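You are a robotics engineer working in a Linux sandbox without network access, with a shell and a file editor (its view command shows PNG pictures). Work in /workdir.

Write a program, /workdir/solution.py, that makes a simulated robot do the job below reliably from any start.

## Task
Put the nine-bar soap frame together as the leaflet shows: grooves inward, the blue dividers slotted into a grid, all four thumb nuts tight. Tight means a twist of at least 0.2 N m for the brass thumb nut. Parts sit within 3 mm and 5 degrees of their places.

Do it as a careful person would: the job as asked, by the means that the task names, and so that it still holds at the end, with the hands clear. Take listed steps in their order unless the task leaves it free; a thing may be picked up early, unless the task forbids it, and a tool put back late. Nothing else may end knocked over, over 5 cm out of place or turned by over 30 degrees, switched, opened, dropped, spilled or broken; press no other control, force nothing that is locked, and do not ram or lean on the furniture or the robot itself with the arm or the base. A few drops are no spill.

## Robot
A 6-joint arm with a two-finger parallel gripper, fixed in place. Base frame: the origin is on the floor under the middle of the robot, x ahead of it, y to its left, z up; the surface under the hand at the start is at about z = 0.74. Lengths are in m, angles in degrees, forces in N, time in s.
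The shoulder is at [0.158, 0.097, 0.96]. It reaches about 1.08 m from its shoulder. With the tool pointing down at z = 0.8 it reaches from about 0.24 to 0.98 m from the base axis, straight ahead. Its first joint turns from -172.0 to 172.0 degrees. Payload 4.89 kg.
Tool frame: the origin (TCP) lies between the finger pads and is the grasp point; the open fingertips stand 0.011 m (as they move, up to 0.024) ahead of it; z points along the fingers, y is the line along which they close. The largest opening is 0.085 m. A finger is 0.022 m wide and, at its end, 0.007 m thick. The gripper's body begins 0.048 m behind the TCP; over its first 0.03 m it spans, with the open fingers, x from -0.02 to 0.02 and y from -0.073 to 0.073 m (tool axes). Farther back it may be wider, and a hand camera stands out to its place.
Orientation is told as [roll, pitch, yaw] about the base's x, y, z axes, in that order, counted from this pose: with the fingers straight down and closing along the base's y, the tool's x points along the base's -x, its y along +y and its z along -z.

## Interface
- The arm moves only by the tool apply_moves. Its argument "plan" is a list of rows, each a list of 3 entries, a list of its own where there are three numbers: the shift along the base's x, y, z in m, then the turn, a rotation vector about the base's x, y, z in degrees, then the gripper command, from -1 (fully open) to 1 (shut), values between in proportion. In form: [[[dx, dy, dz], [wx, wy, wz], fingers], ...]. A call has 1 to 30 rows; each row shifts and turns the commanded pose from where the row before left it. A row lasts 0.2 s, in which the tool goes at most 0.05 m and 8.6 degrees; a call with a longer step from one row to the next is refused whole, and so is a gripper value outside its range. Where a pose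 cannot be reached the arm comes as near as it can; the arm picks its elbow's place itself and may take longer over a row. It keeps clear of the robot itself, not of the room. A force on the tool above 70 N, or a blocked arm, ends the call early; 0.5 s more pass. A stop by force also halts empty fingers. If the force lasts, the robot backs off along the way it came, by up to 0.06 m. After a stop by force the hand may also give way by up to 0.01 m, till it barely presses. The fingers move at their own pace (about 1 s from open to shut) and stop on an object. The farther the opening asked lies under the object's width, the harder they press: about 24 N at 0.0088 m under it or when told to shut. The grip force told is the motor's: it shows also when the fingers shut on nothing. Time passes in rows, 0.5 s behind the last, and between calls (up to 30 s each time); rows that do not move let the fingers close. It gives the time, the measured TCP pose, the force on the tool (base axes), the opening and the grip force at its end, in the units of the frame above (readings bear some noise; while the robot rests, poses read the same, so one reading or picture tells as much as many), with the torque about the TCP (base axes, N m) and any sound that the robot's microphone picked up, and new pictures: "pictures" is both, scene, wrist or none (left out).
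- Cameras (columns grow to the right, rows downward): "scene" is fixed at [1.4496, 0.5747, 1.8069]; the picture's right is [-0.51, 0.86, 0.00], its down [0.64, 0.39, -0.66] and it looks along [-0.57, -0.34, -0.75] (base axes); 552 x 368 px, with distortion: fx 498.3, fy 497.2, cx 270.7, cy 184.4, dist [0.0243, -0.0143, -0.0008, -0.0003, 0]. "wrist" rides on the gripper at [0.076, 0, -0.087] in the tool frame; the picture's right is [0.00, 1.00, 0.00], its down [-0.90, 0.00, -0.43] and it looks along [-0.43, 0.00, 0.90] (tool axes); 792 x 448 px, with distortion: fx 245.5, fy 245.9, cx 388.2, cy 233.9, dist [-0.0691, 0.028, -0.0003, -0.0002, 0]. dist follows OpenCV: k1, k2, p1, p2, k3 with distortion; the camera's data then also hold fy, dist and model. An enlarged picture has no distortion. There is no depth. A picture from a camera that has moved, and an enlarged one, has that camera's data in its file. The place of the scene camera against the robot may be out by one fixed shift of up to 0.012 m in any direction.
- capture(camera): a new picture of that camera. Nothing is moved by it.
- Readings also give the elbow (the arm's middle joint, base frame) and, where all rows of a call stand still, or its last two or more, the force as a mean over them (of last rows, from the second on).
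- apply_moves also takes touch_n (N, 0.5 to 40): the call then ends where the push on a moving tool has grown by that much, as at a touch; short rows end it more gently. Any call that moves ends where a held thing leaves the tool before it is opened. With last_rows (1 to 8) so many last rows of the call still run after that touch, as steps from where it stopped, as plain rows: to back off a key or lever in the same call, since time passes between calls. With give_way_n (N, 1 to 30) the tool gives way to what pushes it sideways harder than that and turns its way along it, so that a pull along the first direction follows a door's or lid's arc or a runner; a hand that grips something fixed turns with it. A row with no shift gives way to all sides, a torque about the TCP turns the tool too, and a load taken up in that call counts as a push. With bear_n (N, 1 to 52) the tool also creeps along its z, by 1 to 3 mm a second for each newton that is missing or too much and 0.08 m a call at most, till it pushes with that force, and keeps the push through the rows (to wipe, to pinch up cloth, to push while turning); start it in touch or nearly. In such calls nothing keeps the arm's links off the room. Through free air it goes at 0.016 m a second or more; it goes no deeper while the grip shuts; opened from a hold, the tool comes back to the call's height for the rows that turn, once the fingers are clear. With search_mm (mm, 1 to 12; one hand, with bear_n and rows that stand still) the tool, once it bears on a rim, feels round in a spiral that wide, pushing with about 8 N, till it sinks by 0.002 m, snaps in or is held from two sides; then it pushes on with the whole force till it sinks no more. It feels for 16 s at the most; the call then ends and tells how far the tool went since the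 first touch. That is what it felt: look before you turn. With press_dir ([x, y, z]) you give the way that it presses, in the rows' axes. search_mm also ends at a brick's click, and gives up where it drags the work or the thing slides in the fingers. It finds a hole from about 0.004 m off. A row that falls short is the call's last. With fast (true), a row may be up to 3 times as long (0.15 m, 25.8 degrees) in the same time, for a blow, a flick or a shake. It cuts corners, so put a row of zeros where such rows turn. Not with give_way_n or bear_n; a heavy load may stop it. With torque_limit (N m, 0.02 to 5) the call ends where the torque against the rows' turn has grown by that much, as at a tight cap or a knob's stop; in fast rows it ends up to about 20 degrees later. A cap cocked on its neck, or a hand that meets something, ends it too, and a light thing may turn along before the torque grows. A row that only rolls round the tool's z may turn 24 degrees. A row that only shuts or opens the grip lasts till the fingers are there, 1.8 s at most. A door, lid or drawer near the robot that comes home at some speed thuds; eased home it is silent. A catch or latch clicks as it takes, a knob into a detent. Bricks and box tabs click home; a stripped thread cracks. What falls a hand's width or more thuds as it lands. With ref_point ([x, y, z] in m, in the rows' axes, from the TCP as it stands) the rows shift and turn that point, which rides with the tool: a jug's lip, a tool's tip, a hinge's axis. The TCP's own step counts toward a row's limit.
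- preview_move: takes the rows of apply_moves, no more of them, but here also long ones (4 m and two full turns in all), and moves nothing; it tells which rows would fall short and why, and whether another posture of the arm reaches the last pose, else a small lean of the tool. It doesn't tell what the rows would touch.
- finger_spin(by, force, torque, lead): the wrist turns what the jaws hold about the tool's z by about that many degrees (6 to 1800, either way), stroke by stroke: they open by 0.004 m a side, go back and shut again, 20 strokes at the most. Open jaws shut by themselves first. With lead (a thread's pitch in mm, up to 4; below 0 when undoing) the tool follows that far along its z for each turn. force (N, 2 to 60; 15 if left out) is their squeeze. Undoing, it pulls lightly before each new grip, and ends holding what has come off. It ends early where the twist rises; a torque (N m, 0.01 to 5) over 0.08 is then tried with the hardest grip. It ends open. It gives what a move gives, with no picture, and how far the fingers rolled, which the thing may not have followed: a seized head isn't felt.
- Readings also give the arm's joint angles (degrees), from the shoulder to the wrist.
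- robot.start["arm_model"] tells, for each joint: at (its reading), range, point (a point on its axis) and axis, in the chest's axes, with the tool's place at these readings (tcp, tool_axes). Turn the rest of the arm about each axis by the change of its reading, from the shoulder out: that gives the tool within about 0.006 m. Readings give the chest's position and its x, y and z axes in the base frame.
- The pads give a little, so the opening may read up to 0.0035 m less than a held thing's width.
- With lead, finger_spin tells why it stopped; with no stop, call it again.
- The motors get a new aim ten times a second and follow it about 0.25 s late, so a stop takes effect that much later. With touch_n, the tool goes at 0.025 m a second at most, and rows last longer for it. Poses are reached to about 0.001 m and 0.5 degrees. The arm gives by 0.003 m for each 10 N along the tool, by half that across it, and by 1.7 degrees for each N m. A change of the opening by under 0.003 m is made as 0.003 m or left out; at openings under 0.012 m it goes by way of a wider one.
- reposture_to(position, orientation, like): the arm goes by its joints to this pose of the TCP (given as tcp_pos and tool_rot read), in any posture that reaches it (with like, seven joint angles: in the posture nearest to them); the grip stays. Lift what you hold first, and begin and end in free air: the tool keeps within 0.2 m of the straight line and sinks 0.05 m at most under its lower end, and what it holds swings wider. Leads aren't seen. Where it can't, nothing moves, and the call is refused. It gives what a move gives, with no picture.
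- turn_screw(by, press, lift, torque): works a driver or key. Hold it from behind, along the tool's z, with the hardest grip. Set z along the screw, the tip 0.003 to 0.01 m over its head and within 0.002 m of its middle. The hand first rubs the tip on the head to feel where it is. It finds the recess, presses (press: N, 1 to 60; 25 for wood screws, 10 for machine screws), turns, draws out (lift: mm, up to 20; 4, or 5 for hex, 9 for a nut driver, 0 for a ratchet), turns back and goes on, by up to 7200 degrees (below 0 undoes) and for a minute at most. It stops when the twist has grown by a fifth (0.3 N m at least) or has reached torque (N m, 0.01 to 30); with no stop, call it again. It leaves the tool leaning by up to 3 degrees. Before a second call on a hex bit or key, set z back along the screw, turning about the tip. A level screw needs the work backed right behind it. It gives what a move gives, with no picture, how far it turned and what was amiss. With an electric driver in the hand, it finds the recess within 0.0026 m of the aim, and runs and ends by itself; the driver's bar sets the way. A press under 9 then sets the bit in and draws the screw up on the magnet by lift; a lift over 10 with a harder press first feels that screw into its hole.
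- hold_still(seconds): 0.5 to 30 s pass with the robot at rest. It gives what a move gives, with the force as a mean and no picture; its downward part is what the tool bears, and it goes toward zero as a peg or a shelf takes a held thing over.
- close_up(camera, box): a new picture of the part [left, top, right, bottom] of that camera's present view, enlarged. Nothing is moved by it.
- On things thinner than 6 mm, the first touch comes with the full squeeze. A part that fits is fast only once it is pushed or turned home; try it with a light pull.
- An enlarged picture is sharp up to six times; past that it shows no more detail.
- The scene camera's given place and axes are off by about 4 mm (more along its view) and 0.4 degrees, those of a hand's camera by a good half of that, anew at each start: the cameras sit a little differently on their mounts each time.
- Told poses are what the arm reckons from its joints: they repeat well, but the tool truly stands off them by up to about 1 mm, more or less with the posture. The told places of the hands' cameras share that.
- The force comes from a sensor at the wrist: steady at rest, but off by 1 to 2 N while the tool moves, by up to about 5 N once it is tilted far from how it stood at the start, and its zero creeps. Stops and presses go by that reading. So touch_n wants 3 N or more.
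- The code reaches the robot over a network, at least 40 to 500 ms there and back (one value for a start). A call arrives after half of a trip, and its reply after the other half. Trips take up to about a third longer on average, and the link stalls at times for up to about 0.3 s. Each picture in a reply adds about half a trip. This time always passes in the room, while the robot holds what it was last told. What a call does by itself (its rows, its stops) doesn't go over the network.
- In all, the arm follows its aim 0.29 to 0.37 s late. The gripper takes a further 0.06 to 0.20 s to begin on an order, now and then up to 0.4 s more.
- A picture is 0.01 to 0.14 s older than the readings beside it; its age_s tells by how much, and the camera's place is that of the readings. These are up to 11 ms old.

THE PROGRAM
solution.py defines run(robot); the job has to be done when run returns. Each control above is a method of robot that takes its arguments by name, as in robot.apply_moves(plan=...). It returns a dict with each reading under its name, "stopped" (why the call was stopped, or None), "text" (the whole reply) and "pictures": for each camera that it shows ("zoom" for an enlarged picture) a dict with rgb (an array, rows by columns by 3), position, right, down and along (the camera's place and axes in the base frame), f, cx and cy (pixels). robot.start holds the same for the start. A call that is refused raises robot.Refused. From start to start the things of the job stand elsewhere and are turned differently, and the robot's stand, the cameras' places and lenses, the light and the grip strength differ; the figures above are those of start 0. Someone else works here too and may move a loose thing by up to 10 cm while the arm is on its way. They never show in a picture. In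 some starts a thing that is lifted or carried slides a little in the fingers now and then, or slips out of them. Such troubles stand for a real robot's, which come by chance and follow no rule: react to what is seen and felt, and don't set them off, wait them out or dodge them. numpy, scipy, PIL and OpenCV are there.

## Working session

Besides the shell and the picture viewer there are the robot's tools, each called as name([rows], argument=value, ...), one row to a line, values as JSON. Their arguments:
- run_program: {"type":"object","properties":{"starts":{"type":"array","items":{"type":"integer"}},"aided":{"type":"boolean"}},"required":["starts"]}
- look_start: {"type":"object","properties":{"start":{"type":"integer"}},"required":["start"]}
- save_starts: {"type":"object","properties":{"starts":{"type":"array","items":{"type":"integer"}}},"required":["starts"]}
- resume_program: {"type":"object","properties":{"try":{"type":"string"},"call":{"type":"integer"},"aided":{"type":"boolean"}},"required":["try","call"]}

Start 0 reads:
time_s: 0.0
tcp_pos: [0.4578, -0.2142, 1.0078]
tool_rot: [-0.1, 0.1, 0.0]
ft_force: [0.0, 0.0, 0.0]
wrist_torque: [0.0, 0.0, 0.0]
grip_width: 0.0853
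gripper_force: 0.1
joint angles: [-45.5, -5.0, 0.0, 114.9, 109.9, 90.1, -45.5]
elbow: [0.0389, 0.0309, 1.3831]
chest position: [-0.0001, 0.0001, 0.9601]
chest axes: [[1.0, 0.0, 0.0], [0.0, 1.0, 0.0], [0.0, 0.0, 1.0]]
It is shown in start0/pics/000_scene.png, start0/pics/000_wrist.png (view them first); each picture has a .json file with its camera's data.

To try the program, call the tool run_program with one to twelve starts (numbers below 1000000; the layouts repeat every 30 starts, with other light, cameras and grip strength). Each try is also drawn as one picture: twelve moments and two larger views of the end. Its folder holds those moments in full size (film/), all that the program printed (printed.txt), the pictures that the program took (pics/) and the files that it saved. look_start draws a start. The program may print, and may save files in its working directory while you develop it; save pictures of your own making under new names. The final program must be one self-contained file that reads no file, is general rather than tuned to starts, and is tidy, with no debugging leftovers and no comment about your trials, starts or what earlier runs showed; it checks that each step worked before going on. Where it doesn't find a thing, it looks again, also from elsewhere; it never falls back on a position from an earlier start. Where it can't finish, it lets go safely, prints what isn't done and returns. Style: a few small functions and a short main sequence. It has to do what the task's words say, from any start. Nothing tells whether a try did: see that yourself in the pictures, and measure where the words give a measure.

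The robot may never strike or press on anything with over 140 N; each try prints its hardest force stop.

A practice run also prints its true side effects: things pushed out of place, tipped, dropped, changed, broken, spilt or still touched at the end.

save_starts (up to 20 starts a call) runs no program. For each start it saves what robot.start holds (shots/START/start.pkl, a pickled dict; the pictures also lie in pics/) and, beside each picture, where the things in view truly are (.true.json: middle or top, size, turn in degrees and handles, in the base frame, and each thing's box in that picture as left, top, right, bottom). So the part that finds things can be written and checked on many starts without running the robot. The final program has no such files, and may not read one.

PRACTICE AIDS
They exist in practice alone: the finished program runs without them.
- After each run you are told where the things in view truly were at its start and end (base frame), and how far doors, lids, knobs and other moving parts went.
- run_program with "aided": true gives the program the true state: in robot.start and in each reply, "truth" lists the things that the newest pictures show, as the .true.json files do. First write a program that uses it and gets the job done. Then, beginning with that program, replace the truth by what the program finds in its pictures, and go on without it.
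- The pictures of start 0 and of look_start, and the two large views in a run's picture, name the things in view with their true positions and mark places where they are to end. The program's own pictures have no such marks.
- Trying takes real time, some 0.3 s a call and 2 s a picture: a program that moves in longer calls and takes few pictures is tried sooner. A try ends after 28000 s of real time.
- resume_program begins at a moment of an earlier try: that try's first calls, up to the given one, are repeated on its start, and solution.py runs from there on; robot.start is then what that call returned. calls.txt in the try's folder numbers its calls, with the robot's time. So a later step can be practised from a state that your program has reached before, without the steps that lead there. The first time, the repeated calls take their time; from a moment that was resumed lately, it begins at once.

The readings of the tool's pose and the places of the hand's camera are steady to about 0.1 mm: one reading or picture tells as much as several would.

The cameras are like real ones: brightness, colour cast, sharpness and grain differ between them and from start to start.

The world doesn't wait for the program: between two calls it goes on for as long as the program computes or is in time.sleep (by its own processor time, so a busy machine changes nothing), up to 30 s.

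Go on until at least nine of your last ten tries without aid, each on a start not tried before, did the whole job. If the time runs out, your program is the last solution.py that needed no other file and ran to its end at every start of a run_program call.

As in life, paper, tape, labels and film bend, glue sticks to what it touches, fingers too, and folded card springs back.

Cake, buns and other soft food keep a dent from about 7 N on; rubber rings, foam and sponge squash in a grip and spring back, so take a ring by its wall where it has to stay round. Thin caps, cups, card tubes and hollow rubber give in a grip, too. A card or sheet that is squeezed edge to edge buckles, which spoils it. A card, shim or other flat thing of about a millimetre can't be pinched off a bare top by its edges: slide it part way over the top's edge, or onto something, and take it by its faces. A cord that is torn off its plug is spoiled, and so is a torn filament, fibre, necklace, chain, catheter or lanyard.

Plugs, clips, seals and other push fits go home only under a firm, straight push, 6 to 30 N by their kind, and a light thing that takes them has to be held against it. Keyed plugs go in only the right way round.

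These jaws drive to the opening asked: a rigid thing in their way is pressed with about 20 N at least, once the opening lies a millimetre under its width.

```bash
cd /workdir; ls -laR . | head -50; cat start0/pics/*.json; nproc; free -g; python3 -c "import numpy, scipy, cv2, PIL; print(numpy.__version__, scipy.__version__, cv2.__version__, PIL.__version__)"
```

```text
.:
total 16
drwxr-xr-x  4 agent agent 4096 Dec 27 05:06 .
drwxr-xr-x 22 root  root  4096 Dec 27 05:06 ..
drwxr-xr-x  2 agent agent 4096 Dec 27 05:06 pics
drwxr-xr-x  3 agent agent 4096 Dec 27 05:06 start0

./pics:
total 8
drwxr-xr-x 2 agent agent 4096 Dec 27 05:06 .
drwxr-xr-x 4 agent agent 4096 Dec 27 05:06 ..

./start0:
total 12
drwxr-xr-x 3 agent agent 4096 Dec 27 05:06 .
drwxr-xr-x 4 agent agent 4096 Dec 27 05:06 ..
drwxr-xr-x 2 agent agent 4096 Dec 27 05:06 pics

./start0/pics:
total 856
drwxr-xr-x 2 agent agent   4096 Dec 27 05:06 .
drwxr-xr-x 3 agent agent   4096 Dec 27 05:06 ..
-rw-r--r-- 1 agent agent    278 Jan  1  1970 000_scene.json
-rw-r--r-- 1 agent agent 310473 Jan  1  1970 000_scene.png
-rw-r--r-- 1 agent agent    273 Jan  1  1970 000_wrist.json
-rw-r--r-- 1 agent agent 545640 Jan  1  1970 000_wrist.png
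{"position": [1.4496, 0.5747, 1.8069], "right": [-0.5149, 0.8573, 0.0], "down": [0.6428, 0.3861, -0.6616], "along": [-0.5672, -0.3407, -0.7498], "f": 498.3, "cx": 270.7, "cy": 184.4, "fy": 497.2, "dist": [0.0243, -0.0143, -0.0008, -0.0003, 0], "model": "radial", "age_s": 0.032}{"position": [0.3816, -0.2134, 1.0945], "right": [-0.0004, 1.0, -0.0], "down": [0.9032, 0.0003, 0.4291], "along": [0.4291, 0.0001, -0.9033], "f": 245.5, "cx": 388.2, "cy": 233.9, "fy": 245.9, "dist": [-0.0691, 0.028, -0.0003, -0.0002, 0], "model": "radial", "age_s": 0.031}2
               total        used        free      shared  buff/cache   available
Mem:               3           0           3           0           0           3
Swap:              0           0           0
2.3.5 1.16.1 4.12.0 12.3.0
```

View /workdir/start0/pics/000_scene.png

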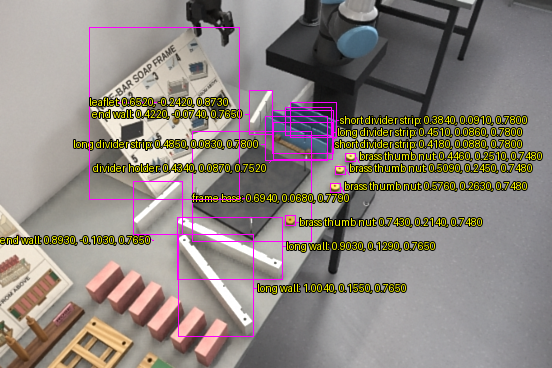

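View /workdir/start0/pics/000_wrist.png

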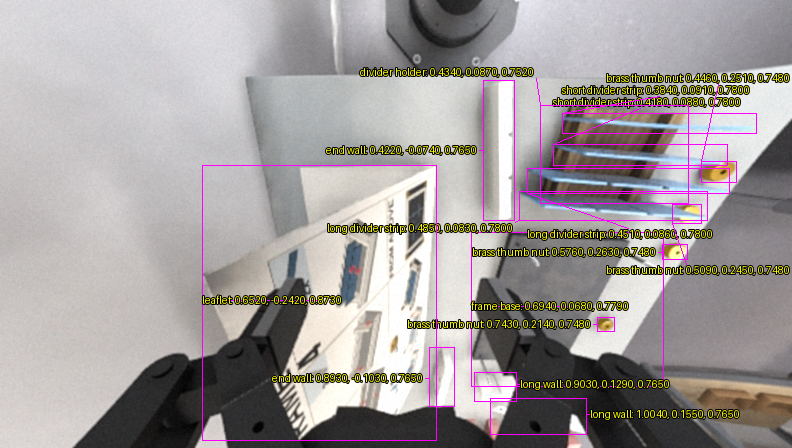

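save_starts(starts=[0,1,2,3,4,5,6,7,8,9,10,11,12,13,14,15,16,17,18,19])

```text
shots/0: start.pkl, pics/000_scene.true.json, pics/000_wrist.true.json
shots/1: start.pkl, pics/000_scene.true.json, pics/000_wrist.true.json
shots/2: start.pkl, pics/000_scene.true.json, pics/000_wrist.true.json
shots/3: start.pkl, pics/000_scene.true.json, pics/000_wrist.true.json
shots/4: start.pkl, pics/000_scene.true.json, pics/000_wrist.true.json
shots/5: start.pkl, pics/000_scene.true.json, pics/000_wrist.true.json
shots/6: start.pkl, pics/000_scene.true.json, pics/000_wrist.true.json
shots/7: start.pkl, pics/000_scene.true.json, pics/000_wrist.true.json
shots/8: start.pkl, pics/000_scene.true.json, pics/000_wrist.true.json
shots/9: start.pkl, pics/000_scene.true.json, pics/000_wrist.true.json
shots/10: start.pkl, pics/000_scene.true.json, pics/000_wrist.true.json
shots/11: start.pkl, pics/000_scene.true.json, pics/000_wrist.true.json
shots/12: start.pkl, pics/000_scene.true.json, pics/000_wrist.true.json
shots/13: start.pkl, pics/000_scene.true.json, pics/000_wrist.true.json
shots/14: start.pkl, pics/000_scene.true.json, pics/000_wrist.true.json
shots/15: start.pkl, pics/000_scene.true.json, pics/000_wrist.true.json
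shots/16: start.pkl, pics/000_scene.true.json, pics/000_wrist.true.json
shots/17: start.pkl, pics/000_scene.true.json, pics/000_wrist.true.json
shots/18: start.pkl, pics/000_scene.true.json, pics/000_wrist.true.json
shots/19: start.pkl, pics/000_scene.true.json, pics/000_wrist.true.json
```

look_start(start=1)

```text
time_s: 0.0
tcp_pos: [0.5507, 0.1032, 1.0633]
tool_rot: [-0.1, 0.0, 0.0]
ft_force: [0.0, 0.0, 0.0]
wrist_torque: [0.0, 0.0, 0.0]
grip_width: 0.0853
gripper_force: 0.2
joint angles: [-3.6, -0.1, 0.0, 101.8, 101.7, 90.1, -3.6]
elbow: [0.0602, 0.007, 1.385]
chest position: [0.0002, 0.0001, 0.9599]
chest axes: [[1.0, 0.0, 0.0], [0.0, 1.0, 0.0], [0.0, 0.0, 1.0]]
pictures: runs/002_start1/pics/000_scene.png, runs/002_start1/pics/000_wrist.png
```

```bash
cd /workdir; ls -R shots/0 runs; python3 -c "
import json,pickle
for t in json.load(open('shots/0/pics/000_scene.true.json')): print(t)
" ; cat shots/0/pics/000_scene.true.json | head -c 6000; python3 -c "
import pickle
s=pickle.load(open('shots/0/start.pkl','rb'))
for k,v in s.items():
    if k=='pictures':
        for c,p in v.items():
            print(c,{a:(b if a!='rgb' else b.shape) for a,b in p.items()})
    else: print(k,v)
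"
```

```text
runs:
002_start1

runs/002_start1:
pics

runs/002_start1/pics:
000_scene.json
000_scene.png
000_wrist.json
000_wrist.png

shots/0:
pics
start.pkl

shots/0/pics:
000_scene.json
000_scene.png
000_scene.true.json
000_wrist.json
000_wrist.png
000_wrist.true.json
time_s
things
{"time_s": 0.0, "things": [{"name": "frame base", "centre": [0.694, 0.068, 0.779], "size": [0.29, 0.2, 0.078], "yaw": 177.0, "tilt": 0, "foot_top_z": [0.74, 0.818], "box": [192, 131, 311, 241]}, {"name": "long wall", "centre": [0.903, 0.129, 0.765], "size": [0.29, 0.02, 0.05], "yaw": 93.0, "tilt": 0, "foot_top_z": [0.74, 0.79], "box": [177, 217, 282, 279]}, {"name": "end wall", "centre": [0.893, -0.103, 0.765], "size": [0.164, 0.015, 0.05], "yaw": 176.0, "tilt": 0, "foot_top_z": [0.74, 0.79], "box": [133, 181, 182, 234]}, {"name": "long divider strip", "centre": [0.485, 0.083, 0.78], "size": [0.216, 0.003, 0.064], "yaw": -94.0, "tilt": 0, "foot_top_z": [0.748, 0.812], "box": [265, 116, 327, 160]}, {"name": "short divider strip", "centre": [0.418, 0.088, 0.78], "size": [0.162, 0.003, 0.064], "yaw": -94.0, "tilt": 2, "foot_top_z": [0.748, 0.812], "box": [285, 107, 331, 135]}, {"name": "long wall", "centre": [1.004, 0.155, 0.765], "size": [0.29, 0.02, 0.05], "yaw": 68.0, "tilt": 0, "foot_top_z": [0.74, 0.79], "box": [178, 234, 253, 336]}, {"name": "end wall", "centre": [0.422, -0.074, 0.765], "size": [0.164, 0.015, 0.05], "yaw": 11.0, "tilt": 0, "foot_top_z": [0.74, 0.79], "box": [249, 90, 272, 134]}, {"name": "long divider strip", "centre": [0.451, 0.086, 0.78], "size": [0.216, 0.003, 0.064], "yaw": -94.0, "tilt": 0, "foot_top_z": [0.748, 0.812], "box": [272, 110, 333, 153]}, {"name": "short divider strip", "centre": [0.384, 0.091, 0.78], "size": [0.162, 0.003, 0.064], "yaw": -94.0, "tilt":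 2, "foot_top_z": [0.748, 0.812], "box": [290, 102, 336, 137]}, {"name": "brass thumb nut", "centre": [0.743, 0.214, 0.748], "size": [0.026, 0.026, 0.016], "yaw": -160.0, "tilt": 0, "foot_top_z": [0.74, 0.756], "box": [285, 215, 295, 225]}, {"name": "brass thumb nut", "centre": [0.446, 0.251, 0.748], "size": [0.026, 0.026, 0.016], "yaw": 159.0, "tilt": 0, "foot_top_z": [0.74, 0.756], "box": [345, 153, 355, 161]}, {"name": "brass thumb nut", "centre": [0.576, 0.263, 0.748], "size": [0.026, 0.026, 0.016], "yaw": 24.0, "tilt": 0, "foot_top_z": [0.74, 0.756], "box": [330, 183, 340, 192]}, {"name": "brass thumb nut", "centre": [0.509, 0.245, 0.748], "size": [0.026, 0.026, 0.016], "yaw": 71.0, "tilt": 0, "foot_top_z": [0.74, 0.756], "box": [335, 166, 345, 174]}, {"name": "leaflet", "centre": [0.652, -0.242, 0.873], "size": [0.42, 0.193, 0.265], "yaw": -179.0, "tilt": 0, "foot_top_z": [0.74, 1.005], "box": [89, 27, 239, 199]}, {"name": "divider holder", "centre": [0.434, 0.087, 0.752], "size": [0.132, 0.14, 0.024], "yaw": 176.0, "tilt": 0, "foot_top_z": [0.74, 0.764], "box": [273, 122, 332, 159]}]}stopped None
text time_s: 0.0
tcp_pos: [0.4578, -0.2142, 1.0078]
tool_rot: [-0.1, 0.1, 0.0]
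ft_force: [0.0, 0.0, 0.0]
wrist_torque: [0.0, 0.0, 0.0]
grip_width: 0.0853
gripper_force: 0.1
joint angles: [-45.5, -5.0, 0.0, 114.9, 109.9, 90.1, -45.5]
elbow: [0.0389, 0.0309, 1.3831]
chest position: [-0.0001, 0.0001, 0.9601]
chest axes: [[1.0, 0.0, 0.0], [0.0, 1.0, 0.0], [0.0, 0.0, 1.0]]
time_s 0.0
tcp_pos [0.4578, -0.2142, 1.0078]
tool_rot [-0.1, 0.1, 0.0]
ft_force [0.0, 0.0, 0.0]
wrist_torque [0.0, 0.0, 0.0]
grip_width 0.0853
gripper_force 0.1
joint angles [-45.5, -5.0, 0.0, 114.9, 109.9, 90.1, -45.5]
elbow [0.0389, 0.0309, 1.3831]
chest position [-0.0001, 0.0001, 0.9601]
chest axes [[1.0, 0.0, 0.0], [0.0, 1.0, 0.0], [0.0, 0.0, 1.0]]
scene {'position': array([1.4496, 0.5747, 1.8069]), 'right': array([-0.5149,  0.8573,  0.    ]), 'down': array([ 0.6428,  0.3861, -0.6616]), 'along': array([-0.5672, -0.3407, -0.7498]), 'f': 498.3, 'cx': 270.7, 'cy': 184.4, 'fy': 497.2, 'dist': array([ 0.0243, -0.0143, -0.0008, -0.0003,  0.    ]), 'model': 'radial', 'age_s': 0.032, 'rgb': (368, 552, 3)}
wrist {'position': array([ 0.3816, -0.2134,  1.0945]), 'right': array([-4.e-04,  1.e+00, -0.e+00]), 'down': array([9.032e-01, 3.000e-04, 4.291e-01]), 'along': array([ 4.291e-01,  1.000e-04, -9.033e-01]), 'f': 245.5, 'cx': 388.2, 'cy': 233.9, 'fy': 245.9, 'dist': array([-0.0691,  0.028 , -0.0003, -0.0002,  0.    ]), 'model': 'radial', 'age_s': 0.031, 'rgb': (448, 792, 3)}
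arm_model {'at': [-45.52, -4.98, 0.0, 114.9, 109.91, 90.09, -45.5], 'range': [[-170.0, 170.0], [-95.0, 112.0], [0.0, 0.0], [2.0, 164.0], [-66.0, 273.0], [-170.0, 170.0], [-175.0, 175.0]], 'point': [[0.06, 0.0, 0.0], [0.1585, 0.0967, 0.0], [0.1585, 0.0967, 0.0], [0.0391, 0.0312, 0.4234], [0.2974, -0.2317, 0.2899], [0.388, -0.1427, 0.2899], [0.4579, -0.2141, 0.1899]], 'axis': [[0.0, 0.0, 1.0], [0.7134, 0.7007, 0.0], [0.0, 0.0, 0.0], [0.7134, 0.7007, 0.0], [-0.7134, -0.7007, 0.0], [-0.7007, 0.7134, 0.0001], [-0.0012, -0.001, -1.0]], 'slides': [False, False, False, False, False, False, False], 'tcp': [0.4578, -0.2143, 0.0478], 'tool_axes': [[-1.0, 0.0002, 0.0012], [0.0002, 1.0, -0.001], [-0.0012, -0.001, -1.0]]}
```

View /workdir/runs/002_start1/pics/000_scene.png

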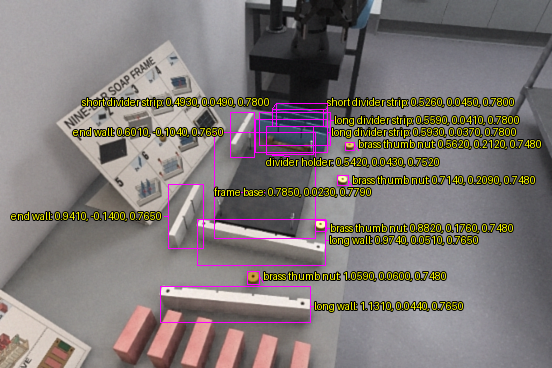

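View /workdir/runs/002_start1/pics/000_wrist.png

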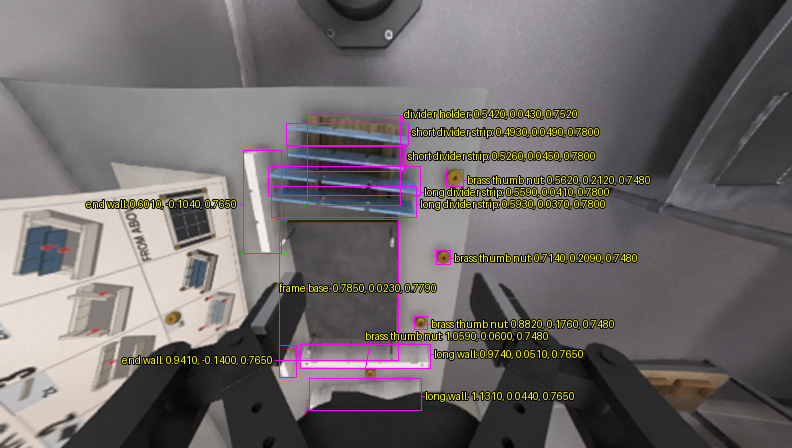

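```bash
cd /workdir; cat > summ.py <<'E'
import json,pickle,sys
for s in range(30):
    try:
        st=pickle.load(open(f'shots/{s}/start.pkl','rb'))
    except: continue
    th={}
    for cam in ('scene','wrist'):
        for t in json.load(open(f'shots/{s}/pics/000_{cam}.true.json'))['things']:
            th[(t['name'],tuple(t['centre']))]=t
    print('== start',s,st['tcp_pos'],st['tool_rot'],'cam',st['scene']['position'], 'sh',st['arm_model']['point'][0], st['chest position'])
    for k,t in sorted(th.items()):
        print('   %-22s'%t['name'],t['centre'],t['size'],t['yaw'],t['tilt'])
E
python3 summ.py | head -150
```

```text
Traceback (most recent call last):
  File "/workdir/summ.py", line 10, in <module>
    print('== start',s,st['tcp_pos'],st['tool_rot'],'cam',st['scene']['position'], 'sh',st['arm_model']['point'][0], st['chest position'])
                                                          ~~^^^^^^^^^
KeyError: 'scene'
```

save_starts(starts=[20,21,22,23,24,25,26,27,28,29])

```text
shots/20: start.pkl, pics/000_scene.true.json, pics/000_wrist.true.json
shots/21: start.pkl, pics/000_scene.true.json, pics/000_wrist.true.json
shots/22: start.pkl, pics/000_scene.true.json, pics/000_wrist.true.json
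shots/23: start.pkl, pics/000_scene.true.json, pics/000_wrist.true.json
shots/24: start.pkl, pics/000_scene.true.json, pics/000_wrist.true.json
shots/25: start.pkl, pics/000_scene.true.json, pics/000_wrist.true.json
shots/26: start.pkl, pics/000_scene.true.json, pics/000_wrist.true.json
shots/27: start.pkl, pics/000_scene.true.json, pics/000_wrist.true.json
shots/28: start.pkl, pics/000_scene.true.json, pics/000_wrist.true.json
shots/29: start.pkl, pics/000_scene.true.json, pics/000_wrist.true.json
```

```bash
cd /workdir; sed -i "s/st\['scene'\]/st['pictures']['scene']/" summ.py; python3 summ.py > summ.txt; head -120 summ.txt; grep == summ.txt
```

```text
== start 0 [0.4578, -0.2142, 1.0078] [-0.1, 0.1, 0.0] cam [1.4496 0.5747 1.8069] sh [0.06, 0.0, 0.0] [-0.0001, 0.0001, 0.9601]
   brass thumb nut        [0.446, 0.251, 0.748] [0.026, 0.026, 0.016] 159.0 0
   brass thumb nut        [0.509, 0.245, 0.748] [0.026, 0.026, 0.016] 71.0 0
   brass thumb nut        [0.576, 0.263, 0.748] [0.026, 0.026, 0.016] 24.0 0
   brass thumb nut        [0.743, 0.214, 0.748] [0.026, 0.026, 0.016] -160.0 0
   divider holder         [0.434, 0.087, 0.752] [0.132, 0.14, 0.024] 176.0 0
   end wall               [0.422, -0.074, 0.765] [0.164, 0.015, 0.05] 11.0 0
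   end wall               [0.893, -0.103, 0.765] [0.164, 0.015, 0.05] 176.0 0
   frame base             [0.694, 0.068, 0.779] [0.29, 0.2, 0.078] 177.0 0
   leaflet                [0.652, -0.242, 0.873] [0.42, 0.193, 0.265] -179.0 0
   long divider strip     [0.451, 0.086, 0.78] [0.216, 0.003, 0.064] -94.0 0
   long divider strip     [0.485, 0.083, 0.78] [0.216, 0.003, 0.064] -94.0 0
   long wall              [0.903, 0.129, 0.765] [0.29, 0.02, 0.05] 93.0 0
   long wall              [1.004, 0.155, 0.765] [0.29, 0.02, 0.05] 68.0 0
   short divider strip    [0.384, 0.091, 0.78] [0.162, 0.003, 0.064] -94.0 2
   short divider strip    [0.418, 0.088, 0.78] [0.162, 0.003, 0.064] -94.0 2
== start 1 [0.5507, 0.1032, 1.0633] [-0.1, 0.0, 0.0] cam [1.4501 0.2031 1.4532] sh [0.06, 0.0, 0.0] [0.0002, 0.0001, 0.9599]
   brass thumb nut        [0.562, 0.212, 0.748] [0.026, 0.026, 0.016] 3.0 0
   brass thumb nut        [0.714, 0.209, 0.748] [0.026, 0.026, 0.016] -41.0 0
   brass thumb nut        [0.882, 0.176, 0.748] [0.026, 0.026, 0.016] -16.0 0
   brass thumb nut        [1.059, 0.06, 0.748] [0.026, 0.026, 0.016] -146.0 0
   divider holder         [0.542, 0.043, 0.752] [0.132, 0.14, 0.024] 173.0 0
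   end wall               [0.601, -0.104, 0.765] [0.164, 0.015, 0.05] 178.0 0
   end wall               [0.941, -0.14, 0.765] [0.164, 0.015, 0.05] 2.0 0
   frame base             [0.785, 0.023, 0.779] [0.29, 0.2, 0.078] -179.0 0
   long divider strip     [0.559, 0.041, 0.78] [0.216, 0.003, 0.064] -97.0 0
   long divider strip     [0.593, 0.037, 0.78] [0.216, 0.003, 0.064] -97.0 0
   long wall              [0.974, 0.051, 0.765] [0.29, 0.02, 0.05] 90.0 0
   long wall              [1.131, 0.044, 0.765] [0.29, 0.02, 0.05] 98.0 0
   short divider strip    [0.493, 0.049, 0.78] [0.162, 0.003, 0.064] -97.0 2
   short divider strip    [0.526, 0.045, 0.78] [0.162, 0.003, 0.064] -97.0 2
== start 2 [0.5706, -0.1962, 1.0035] [0.0, 0.0, 0.0] cam [1.3358 0.4662 1.3456] sh [0.06, 0.0, 0.0] [-0.0001, -0.0001, 0.9598]
   brass thumb nut        [0.542, 0.216, 0.748] [0.026, 0.026, 0.016] -71.0 0
   brass thumb nut        [0.727, 0.204, 0.748] [0.026, 0.026, 0.016] 82.0 0
   brass thumb nut        [0.777, -0.102, 0.748] [0.026, 0.026, 0.016] 120.0 0
   brass thumb nut        [0.836, 0.205, 0.748] [0.026, 0.026, 0.016] -143.0 0
   divider holder         [0.479, 0.037, 0.752] [0.132, 0.14, 0.024] -180.0 0
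   end wall               [0.609, -0.106, 0.765] [0.164, 0.015, 0.05] 175.0 0
   end wall               [1.072, -0.086, 0.765] [0.164, 0.015, 0.05] 79.0 0
   frame base             [0.728, 0.042, 0.779] [0.29, 0.2, 0.078] 180.0 0
   leaflet                [0.724, -0.26, 0.873] [0.42, 0.193, 0.265] -176.0 0
   long divider strip     [0.496, 0.037, 0.78] [0.216, 0.003, 0.064] -90.0 0
   long divider strip     [0.53, 0.037, 0.78] [0.216, 0.003, 0.064] -90.0 0
   long wall              [0.95, 0.072, 0.765] [0.29, 0.02, 0.05] 87.0 0
   long wall              [1.01, 0.04, 0.765] [0.29, 0.02, 0.05] 90.0 0
   short divider strip    [0.429, 0.037, 0.78] [0.162, 0.003, 0.064] -90.0 2
   short divider strip    [0.463, 0.037, 0.78] [0.162, 0.003, 0.064] -90.0 2
== start 3 [0.544, -0.1989, 1.099] [0.0, 0.0, 0.0] cam [0.1241 0.3707 1.3809] sh [0.06, 0.0, 0.0] [-0.0, 0.0, 0.9599]
   brass thumb nut        [0.833, 0.196, 0.748] [0.026, 0.026, 0.016] -23.0 0
   brass thumb nut        [0.924, -0.065, 0.748] [0.026, 0.026, 0.016] 41.0 0
   brass thumb nut        [0.929, 0.203, 0.748] [0.026, 0.026, 0.016] -33.0 0
   brass thumb nut        [0.967, 0.051, 0.748] [0.026, 0.026, 0.016] 167.0 0
   end wall               [0.515, -0.101, 0.765] [0.164, 0.015, 0.05] 4.0 0
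   end wall               [0.765, -0.116, 0.765] [0.164, 0.015, 0.05] -8.0 0
   frame base             [0.74, 0.047, 0.779] [0.29, 0.2, 0.078] 180.0 0
   leaflet                [0.78, -0.319, 0.873] [0.42, 0.193, 0.265] 176.0 0
   long divider strip     [0.516, 0.114, 0.78] [0.216, 0.003, 0.064] -96.0 0
   long divider strip     [0.55, 0.111, 0.78] [0.216, 0.003, 0.064] -96.0 0
   long wall              [1.042, 0.036, 0.765] [0.29, 0.02, 0.05] 82.0 0
   long wall              [1.104, 0.024, 0.765] [0.29, 0.02, 0.05] -92.0 0
   short divider strip    [0.449, 0.121, 0.78] [0.162, 0.003, 0.064] -96.0 2
   short divider strip    [0.483, 0.117, 0.78] [0.162, 0.003, 0.064] -96.0 2
== start 4 [0.5314, 0.178, 1.0101] [0.0, 0.0, 0.0] cam [1.3606 0.1445 1.5878] sh [0.06, 0.0, 0.0] [0.0001, 0.0001, 0.9601]
   brass thumb nut        [0.581, 0.231, 0.748] [0.026, 0.026, 0.016] 140.0 0
   brass thumb nut        [0.701, 0.208, 0.748] [0.026, 0.026, 0.016] 100.0 0
   brass thumb nut        [0.768, 0.198, 0.748] [0.026, 0.026, 0.016] -169.0 0
   brass thumb nut        [0.853, 0.206, 0.748] [0.026, 0.026, 0.016] 1.0 0
   divider holder         [0.546, 0.059, 0.752] [0.132, 0.14, 0.024] 171.0 0
   end wall               [0.579, -0.124, 0.765] [0.164, 0.015, 0.05] -8.0 0
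   end wall               [0.857, -0.106, 0.765] [0.164, 0.015, 0.05] -1.0 0
   frame base             [0.79, 0.047, 0.779] [0.29, 0.2, 0.078] 180.0 0
   long divider strip     [0.562, 0.057, 0.78] [0.216, 0.003, 0.064] -99.0 0
   long divider strip     [0.596, 0.051, 0.78] [0.216, 0.003, 0.064] -99.0 0
   long wall              [1.001, 0.067, 0.765] [0.29, 0.02, 0.05] 92.0 0
   long wall              [1.076, 0.061, 0.765] [0.29, 0.02, 0.05] 76.0 0
   short divider strip    [0.496, 0.067, 0.78] [0.162, 0.003, 0.064] -99.0 2
   short divider strip    [0.53, 0.062, 0.78] [0.162, 0.003, 0.064] -99.0 2
== start 5 [0.3322, -0.3855, 1.0167] [0.0, 0.1, 0.0] cam [1.7396 0.5063 1.5779] sh [0.06, 0.0, 0.0] [0.0, -0.0001, 0.9599]
   brass thumb nut        [0.564, 0.048, 0.748] [0.026, 0.026, 0.016] -140.0 0
   brass thumb nut        [0.628, 0.061, 0.748] [0.026, 0.026, 0.016] -100.0 0
   brass thumb nut        [0.713, -0.248, 0.748] [0.026, 0.026, 0.016] 172.0 0
   brass thumb nut        [0.719, 0.066, 0.748] [0.026, 0.026, 0.016] -41.0 0
   divider holder         [0.495, -0.098, 0.752] [0.132, 0.14, 0.024] -180.0 0
   end wall               [0.521, -0.25, 0.765] [0.164, 0.015, 0.05] -3.0 0
   end wall               [0.979, -0.201, 0.765] [0.164, 0.015, 0.05] -91.0 0
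   frame base             [0.756, -0.099, 0.779] [0.29, 0.2, 0.078] 179.0 0
   leaflet                [0.694, -0.395, 0.873] [0.42, 0.193, 0.265] 178.0 0
   long divider strip     [0.512, -0.098, 0.78] [0.216, 0.003, 0.064] -90.0 0
   long divider strip     [0.546, -0.098, 0.78] [0.216, 0.003, 0.064] -90.0 0
   long wall              [0.941, -0.094, 0.765] [0.29, 0.02, 0.05] 90.0 0
   long wall              [1.061, -0.116, 0.765] [0.29, 0.02, 0.05] 109.0 0
   short divider strip    [0.445, -0.098, 0.78] [0.162, 0.003, 0.064] -90.0 2
   short divider strip    [0.479, -0.098, 0.78] [0.162, 0.003, 0.064] -90.0 2
== start 6 [0.3744, 0.3829, 0.9937] [0.0, 0.0, 0.1] cam [1.4663 0.3377 1.8987] sh [0.06, 0.0, 0.0] [0.0001, -0.0002, 0.9601]
   brass thumb nut        [0.568, 0.151, 0.748] [0.026, 0.026, 0.016] -60.0 0
   brass thumb nut        [0.639, 0.153, 0.748] [0.026, 0.026, 0.016] 118.0 0
   brass thumb nut        [0.831, 0.178, 0.748] [0.026, 0.026, 0.016] 92.0 0
   brass thumb nut        [0.895, 0.17, 0.748] [0.026, 0.026, 0.016] 93.0 0
   end wall               [0.649, -0.18, 0.765] [0.164, 0.015, 0.05] -158.0 0
   end wall               [0.839, -0.181, 0.765] [0.164, 0.015, 0.05] -21.0 0
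   frame base             [0.795, 0.003, 0.779] [0.29, 0.2, 0.078] -175.0 0
   long divider strip     [0.546, -0.013, 0.78] [0.216, 0.003, 0.064] -81.0 0
   long divider strip     [0.58, -0.007, 0.78] [0.216, 0.003, 0.064] -81.0 0
   long wall              [1.002, -0.016, 0.765] [0.29, 0.02, 0.05] 92.0 0
   long wall              [1.054, 0.029, 0.765] [0.29, 0.02, 0.05] 87.0 0
   short divider strip    [0.48, -0.024, 0.78] [0.162, 0.003, 0.064] -81.0 2
   short divider strip    [0.514, -0.018, 0.78] [0.162, 0.003, 0.064] -81.0 2
== start 7 [0.4329, -0.2693, 1.0633] [0.0, 0.0, 0.0] cam [0.0767 0.5985 1.83  ] sh [0.06, 0.0, 0.0] [-0.0001, 0.0002, 0.9599]
   brass thumb nut        [0.475, 0.201, 0.748] [0.026, 0.026, 0.016] -35.0 0
   brass thumb nut        [0.527, 0.1, 0.748] [0.026, 0.026, 0.016] 43.0 0
   brass thumb nut        [0.606, 0.184, 0.748] [0.026, 0.026, 0.016] -74.0 0
   brass thumb nut        [0.823, 0.22, 0.748] [0.026, 0.026, 0.016] 88.0 0
   divider holder         [0.538, -0.046, 0.752] [0.132, 0.14, 0.024] -169.0 0
   end wall               [0.729, -0.127, 0.765] [0.164, 0.015, 0.05] -22.0 0
   end wall               [0.913, -0.113, 0.765] [0.164, 0.015, 0.05] 5.0 0
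   frame base             [0.817, 0.056, 0.779] [0.29, 0.2, 0.078] -169.0 0
   long divider strip     [0.555, -0.043, 0.78] [0.216, 0.003, 0.064] -79.0 0
   long divider strip     [0.588, -0.036, 0.78] [0.216, 0.003, 0.064] -79.0 0
   long wall              [1.033, 0.042, 0.765] [0.29, 0.02, 0.05] -94.0 0
   long wall              [1.106, -0.024, 0.765] [0.29, 0.02, 0.05] -83.0 0
== start 0 [0.4578, -0.2142, 1.0078] [-0.1, 0.1, 0.0] cam [1.4496 0.5747 1.8069] sh [0.06, 0.0, 0.0] [-0.0001, 0.0001, 0.9601]
== start 1 [0.5507, 0.1032, 1.0633] [-0.1, 0.0, 0.0] cam [1.4501 0.2031 1.4532] sh [0.06, 0.0, 0.0] [0.0002, 0.0001, 0.9599]
== start 2 [0.5706, -0.1962, 1.0035] [0.0, 0.0, 0.0] cam [1.3358 0.4662 1.3456] sh [0.06, 0.0, 0.0] [-0.0001, -0.0001, 0.9598]
== start 3 [0.544, -0.1989, 1.099] [0.0, 0.0, 0.0] cam [0.1241 0.3707 1.3809] sh [0.06, 0.0, 0.0] [-0.0, 0.0, 0.9599]
== start 4 [0.5314, 0.178, 1.0101] [0.0, 0.0, 0.0] cam [1.3606 0.1445 1.5878] sh [0.06, 0.0, 0.0] [0.0001, 0.0001, 0.9601]
== start 5 [0.3322, -0.3855, 1.0167] [0.0, 0.1, 0.0] cam [1.7396 0.5063 1.5779] sh [0.06, 0.0, 0.0] [0.0, -0.0001, 0.9599]
== start 6 [0.3744, 0.3829, 0.9937] [0.0, 0.0, 0.1] cam [1.4663 0.3377 1.8987] sh [0.06, 0.0, 0.0] [0.0001, -0.0002, 0.9601]
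== start 7 [0.4329, -0.2693, 1.0633] [0.0, 0.0, 0.0] cam [0.0767 0.5985 1.83  ] sh [0.06, 0.0, 0.0] [-0.0001, 0.0002, 0.9599]
== start 8 [0.444, -0.4362, 1.0421] [0.0, 0.0, 0.1] cam [0.2333 0.4835 1.4369] sh [0.06, 0.0, 0.0] [-0.0001, 0.0001, 0.96]
== start 9 [0.4828, -0.3694, 1.0667] [0.0, 0.0, 0.0] cam [-0.0481  0.5524  1.6429] sh [0.06, 0.0, 0.0] [-0.0, -0.0001, 0.96]
== start 10 [0.4571, 0.376, 1.0017] [-0.1, -0.1, 0.1] cam [ 0.7422 -0.286   1.603 ] sh [0.06, 0.0, 0.0] [-0.0, 0.0001, 0.9599]
== start 11 [0.5198, 0.2148, 1.0236] [0.0, 0.0, 0.0] cam [1.3643 0.3689 1.4048] sh [0.06, 0.0, 0.0] [0.0001, -0.0, 0.96]
== start 12 [0.4571, -0.0833, 1.0022] [-0.1, 0.0, 0.1] cam [1.3735 0.5045 1.4521] sh [0.06, 0.0, 0.0] [-0.0001, 0.0001, 0.96]
== start 13 [0.5512, 0.1006, 1.0791] [0.0, 0.1, 0.0] cam [1.2462 0.5293 1.339 ] sh [0.06, 0.0, 0.0] [-0.0, -0.0001, 0.96]
== start 14 [0.5317, 0.1759, 1.0386] [0.0, 0.1, 0.0] cam [1.2096 0.5914 1.5431] sh [0.06, 0.0, 0.0] [0.0001, 0.0001, 0.9598]
== start 15 [0.574, 0.0358, 1.0076] [-0.1, 0.0, 0.0] cam [1.6934 0.4606 1.6151] sh [0.06, 0.0, 0.0] [0.0001, 0.0001, 0.96]
== start 16 [0.4362, -0.2384, 1.0378] [0.0, 0.0, 0.0] cam [-0.1684 -0.6377  1.3888] sh [0.06, 0.0, 0.0] [-0.0003, -0.0001, 0.9599]
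== start 17 [0.343, 0.45, 1.0898] [0.0, 0.0, 0.0] cam [ 0.7436 -0.2376  1.5161] sh [0.06, 0.0, 0.0] [-0.0002, 0.0001, 0.96]
== start 18 [-0.0571, 0.5649, 1.0669] [0.1, -0.1, -0.1] cam [0.9637 0.0617 1.8024] sh [0.06, 0.0, 0.0] [-0.0001, 0.0002, 0.9599]
== start 19 [0.4654, -0.0952, 1.0657] [-0.1, 0.0, 0.0] cam [ 0.9176 -0.2556  1.5079] sh [0.06, 0.0, 0.0] [0.0001, -0.0, 0.9601]
== start 20 [0.4881, 0.2454, 1.0107] [0.0, 0.0, 0.0] cam [1.3508 0.3354 1.4529] sh [0.06, 0.0, 0.0] [-0.0001, -0.0002, 0.96]
== start 21 [0.4704, -0.3277, 1.0839] [0.0, 0.0, 0.0] cam [-0.2783 -0.7628  1.4758] sh [0.06, 0.0, 0.0] [-0.0001, -0.0001, 0.9599]
== start 22 [0.5235, 0.0253, 0.993] [0.1, 0.1, 0.0] cam [1.2988 0.2409 1.5121] sh [0.06, 0.0, 0.0] [-0.0002, -0.0, 0.96]
== start 23 [0.5468, 0.1228, 1.0862] [0.0, 0.0, 0.0] cam [1.2668 0.4732 1.4808] sh [0.06, 0.0, 0.0] [0.0, 0.0002, 0.96]
== start 24 [0.3843, 0.2345, 1.0846] [0.0, -0.1, 0.0] cam [1.1094 0.5885 1.4574] sh [0.06, 0.0, 0.0] [0.0001, -0.0, 0.96]
== start 25 [0.3734, -0.2475, 1.0207] [0.0, 0.0, 0.0] cam [0.2103 0.3904 1.6454] sh [0.06, 0.0, 0.0] [-0.0, 0.0002, 0.9599]
== start 26 [0.504, 0.2228, 1.0987] [0.0, 0.0, 0.0] cam [1.329  0.5656 1.4015] sh [0.06, 0.0, 0.0] [-0.0001, -0.0, 0.96]
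== start 27 [0.5239, -0.0707, 0.9995] [-0.1, 0.0, -0.1] cam [1.4985 0.3894 1.9025] sh [0.06, 0.0, 0.0] [-0.0001, 0.0, 0.9598]
== start 28 [0.3818, 0.3551, 1.0392] [0.0, -0.1, 0.0] cam [ 0.71   -0.432   1.3662] sh [0.06, 0.0, 0.0] [-0.0, -0.0001, 0.9599]
== start 29 [0.572, -0.2952, 1.0804] [0.0, 0.0, 0.0] cam [0.294  0.2713 1.6109] sh [0.06, 0.0, 0.0] [-0.0001, 0.0, 0.9598]
```

```bash
cd /workdir; python3 -c "
import pickle,numpy as np
from PIL import Image
for cam,(w,h) in (('scene',(552,368)),('wrist',(792,448))):
    for part in range(3):
        n=10
        cols=3 if cam=='scene' else 2
        rows=(n+cols-1)//cols
        im=Image.new('RGB',(w*cols,h*rows))
        for i in range(n):
            st=pickle.load(open(f'shots/{part*n+i}/start.pkl','rb'))
            im.paste(Image.fromarray(st['pictures'][cam]['rgb']),((i%cols)*w,(i//cols)*h))
        im.save(f'pics/all_{cam}_{part}.png')
"
```

```text
(no output)
```

View /workdir/pics/all_scene_0.png

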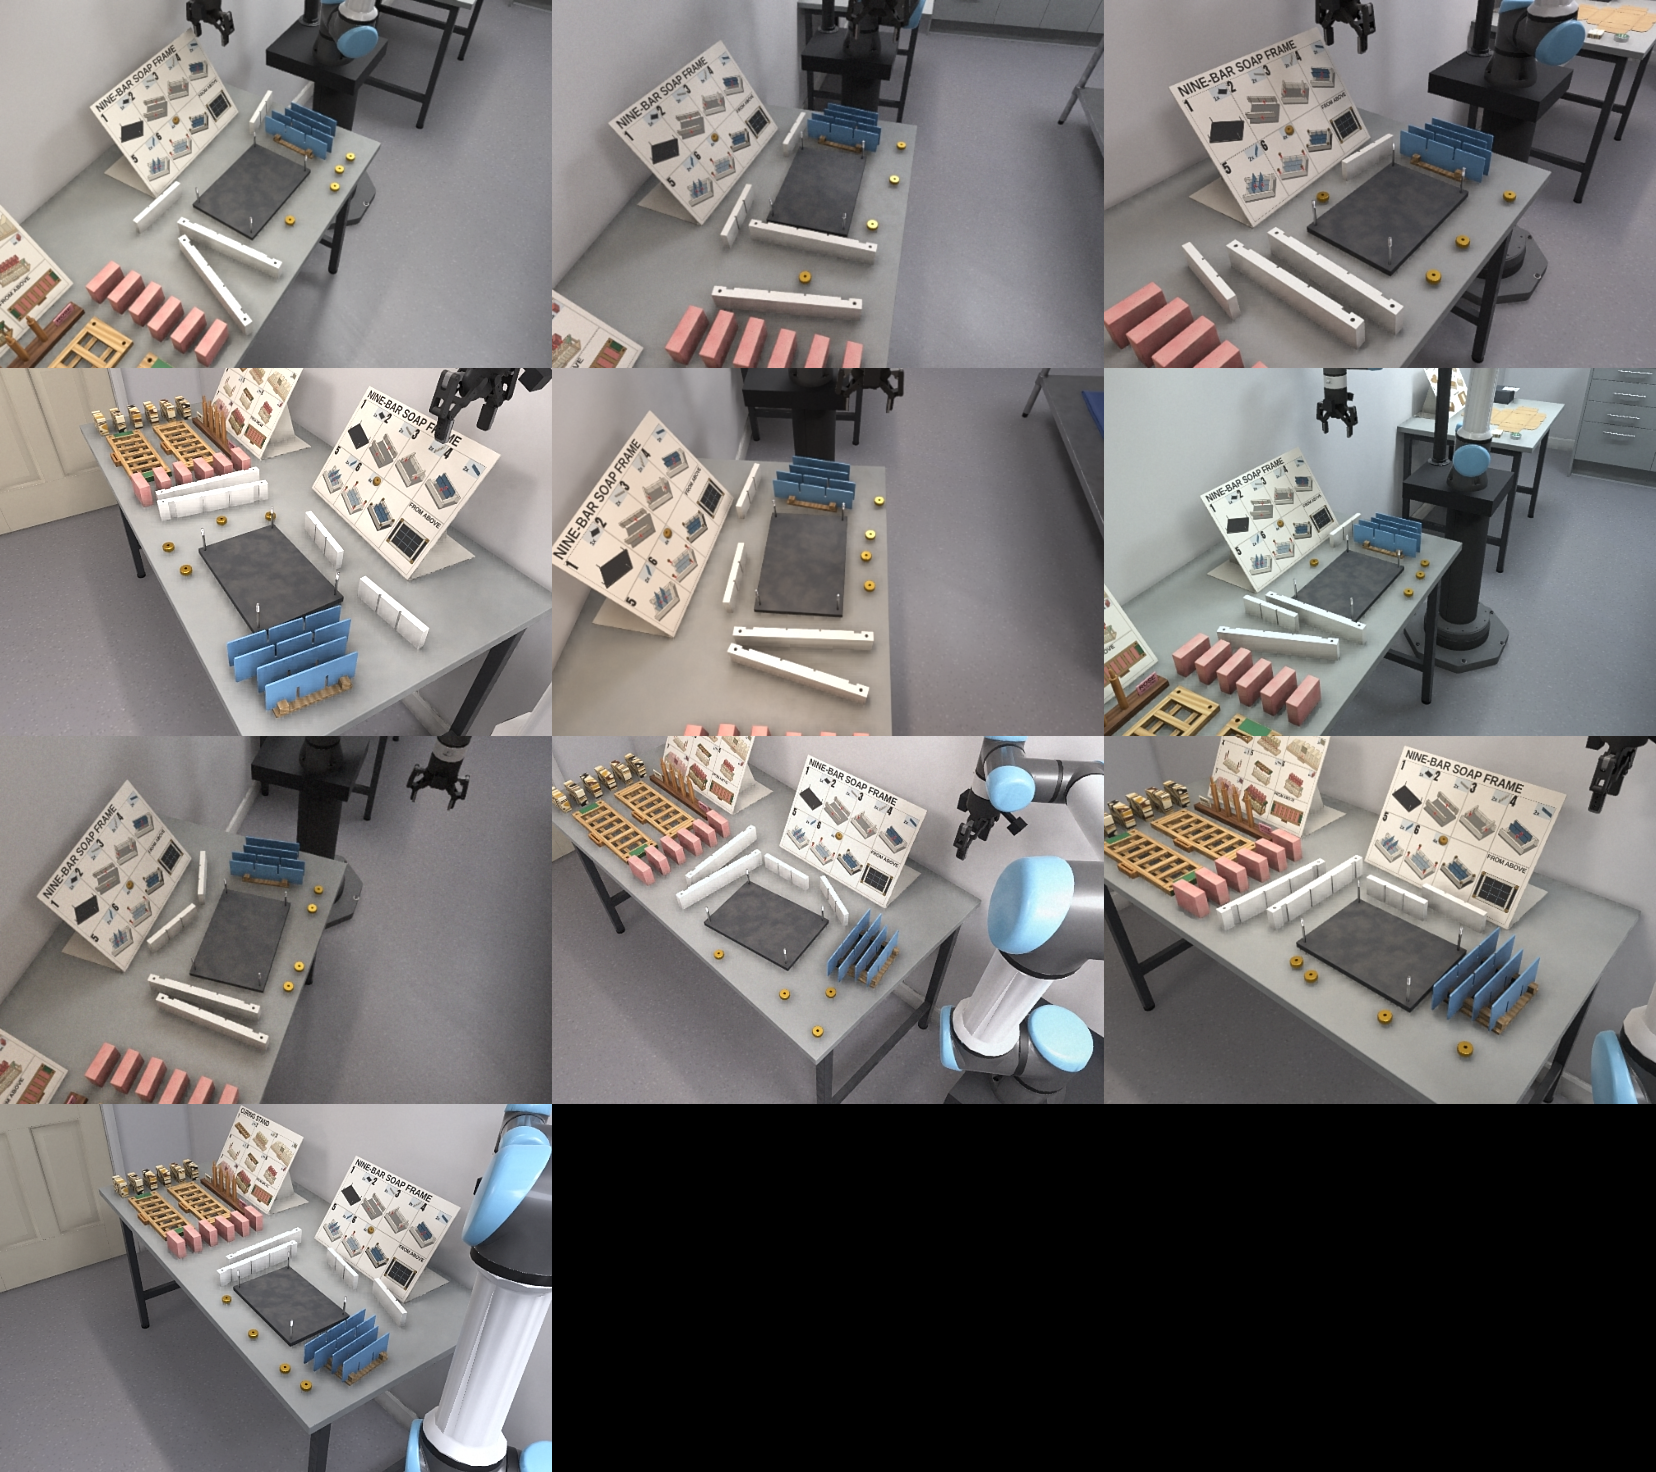

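```bash
cd /workdir; cat > lay.py <<'E'
import json,pickle,numpy as np,cv2
W=380;H=330
img=np.full((H*6,W*5,3),255,np.uint8)
col={'frame base':(60,60,60),'long wall':(0,140,0),'end wall':(0,0,200),'long divider strip':(200,60,0),'short divider strip':(220,160,0),'brass thumb nut':(0,160,220),'leaflet':(180,0,180),'divider holder':(40,80,130)}
for s in range(30):
    st=pickle.load(open(f'shots/{s}/start.pkl','rb'))
    th={}
    for cam in ('scene','wrist'):
        for t in json.load(open(f'shots/{s}/pics/000_{cam}.true.json'))['things']:
            th[(t['name'],tuple(t['centre']))]=t
    ox=(s%5)*W; oy=(s//5)*H
    P=lambda x,y:(int(ox+(x+0.05)*290),int(oy+H/2-y*290))
    cv2.rectangle(img,(ox,oy),(ox+W,oy+H),(0,0,0),1)
    cv2.putText(img,str(s)+' n=%d'%len(th),(ox+5,oy+20),0,0.6,(0,0,0),1)
    cv2.circle(img,P(0.06,0),6,(0,0,0),-1)
    cv2.circle(img,P(*st['tcp_pos'][:2]),4,(0,0,255),-1)
    for k,t in th.items():
        a=np.radians(t['yaw']);c=np.array(t['centre'][:2]);u=np.array([np.cos(a),np.sin(a)]);v=np.array([-u[1],u[0]])
        pts=[P(*(c+u*i*t['size'][0]/2+v*j*t['size'][1]/2)) for i,j in((1,1),(1,-1),(-1,-1),(-1,1))]
        cv2.polylines(img,[np.array(pts)],True,col.get(t['name'],(0,0,0)),1,cv2.LINE_AA)
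        if 'wall' in t['name']: cv2.line(img,P(*c),P(*(c+v*0.03)),col[t['name']],1)
cv2.imwrite('pics/layouts.png',img)
E
python3 lay.py; awk '{print $1,$2,$3}' summ.txt | grep -v == | sed 's/\[.*//' | sort | uniq -c; grep -v == summ.txt | sed 's/\[[^]]*\]//' | awk '{NF-=2; print}' | sort | uniq -c
```

```text
    120 brass thumb nut
     21 divider holder 
     60 end wall 
     30 frame base 
      8 leaflet 
     60 long divider strip
     60 long wall 
     17 rose clay soap
     60 short divider strip
    120 brass thumb nut [0.026, 0.026, 0.016]
     21 divider holder [0.132, 0.14, 0.024]
     60 end wall [0.164, 0.015, 0.05]
     30 frame base [0.29, 0.2, 0.078]
      8 leaflet [0.42, 0.193, 0.265]
     60 long divider strip [0.216, 0.003, 0.064]
     60 long wall [0.29, 0.02, 0.05]
     17 rose clay soap bar [0.083, 0.06, 0.028]
     60 short divider strip [0.162, 0.003, 0.064]
```

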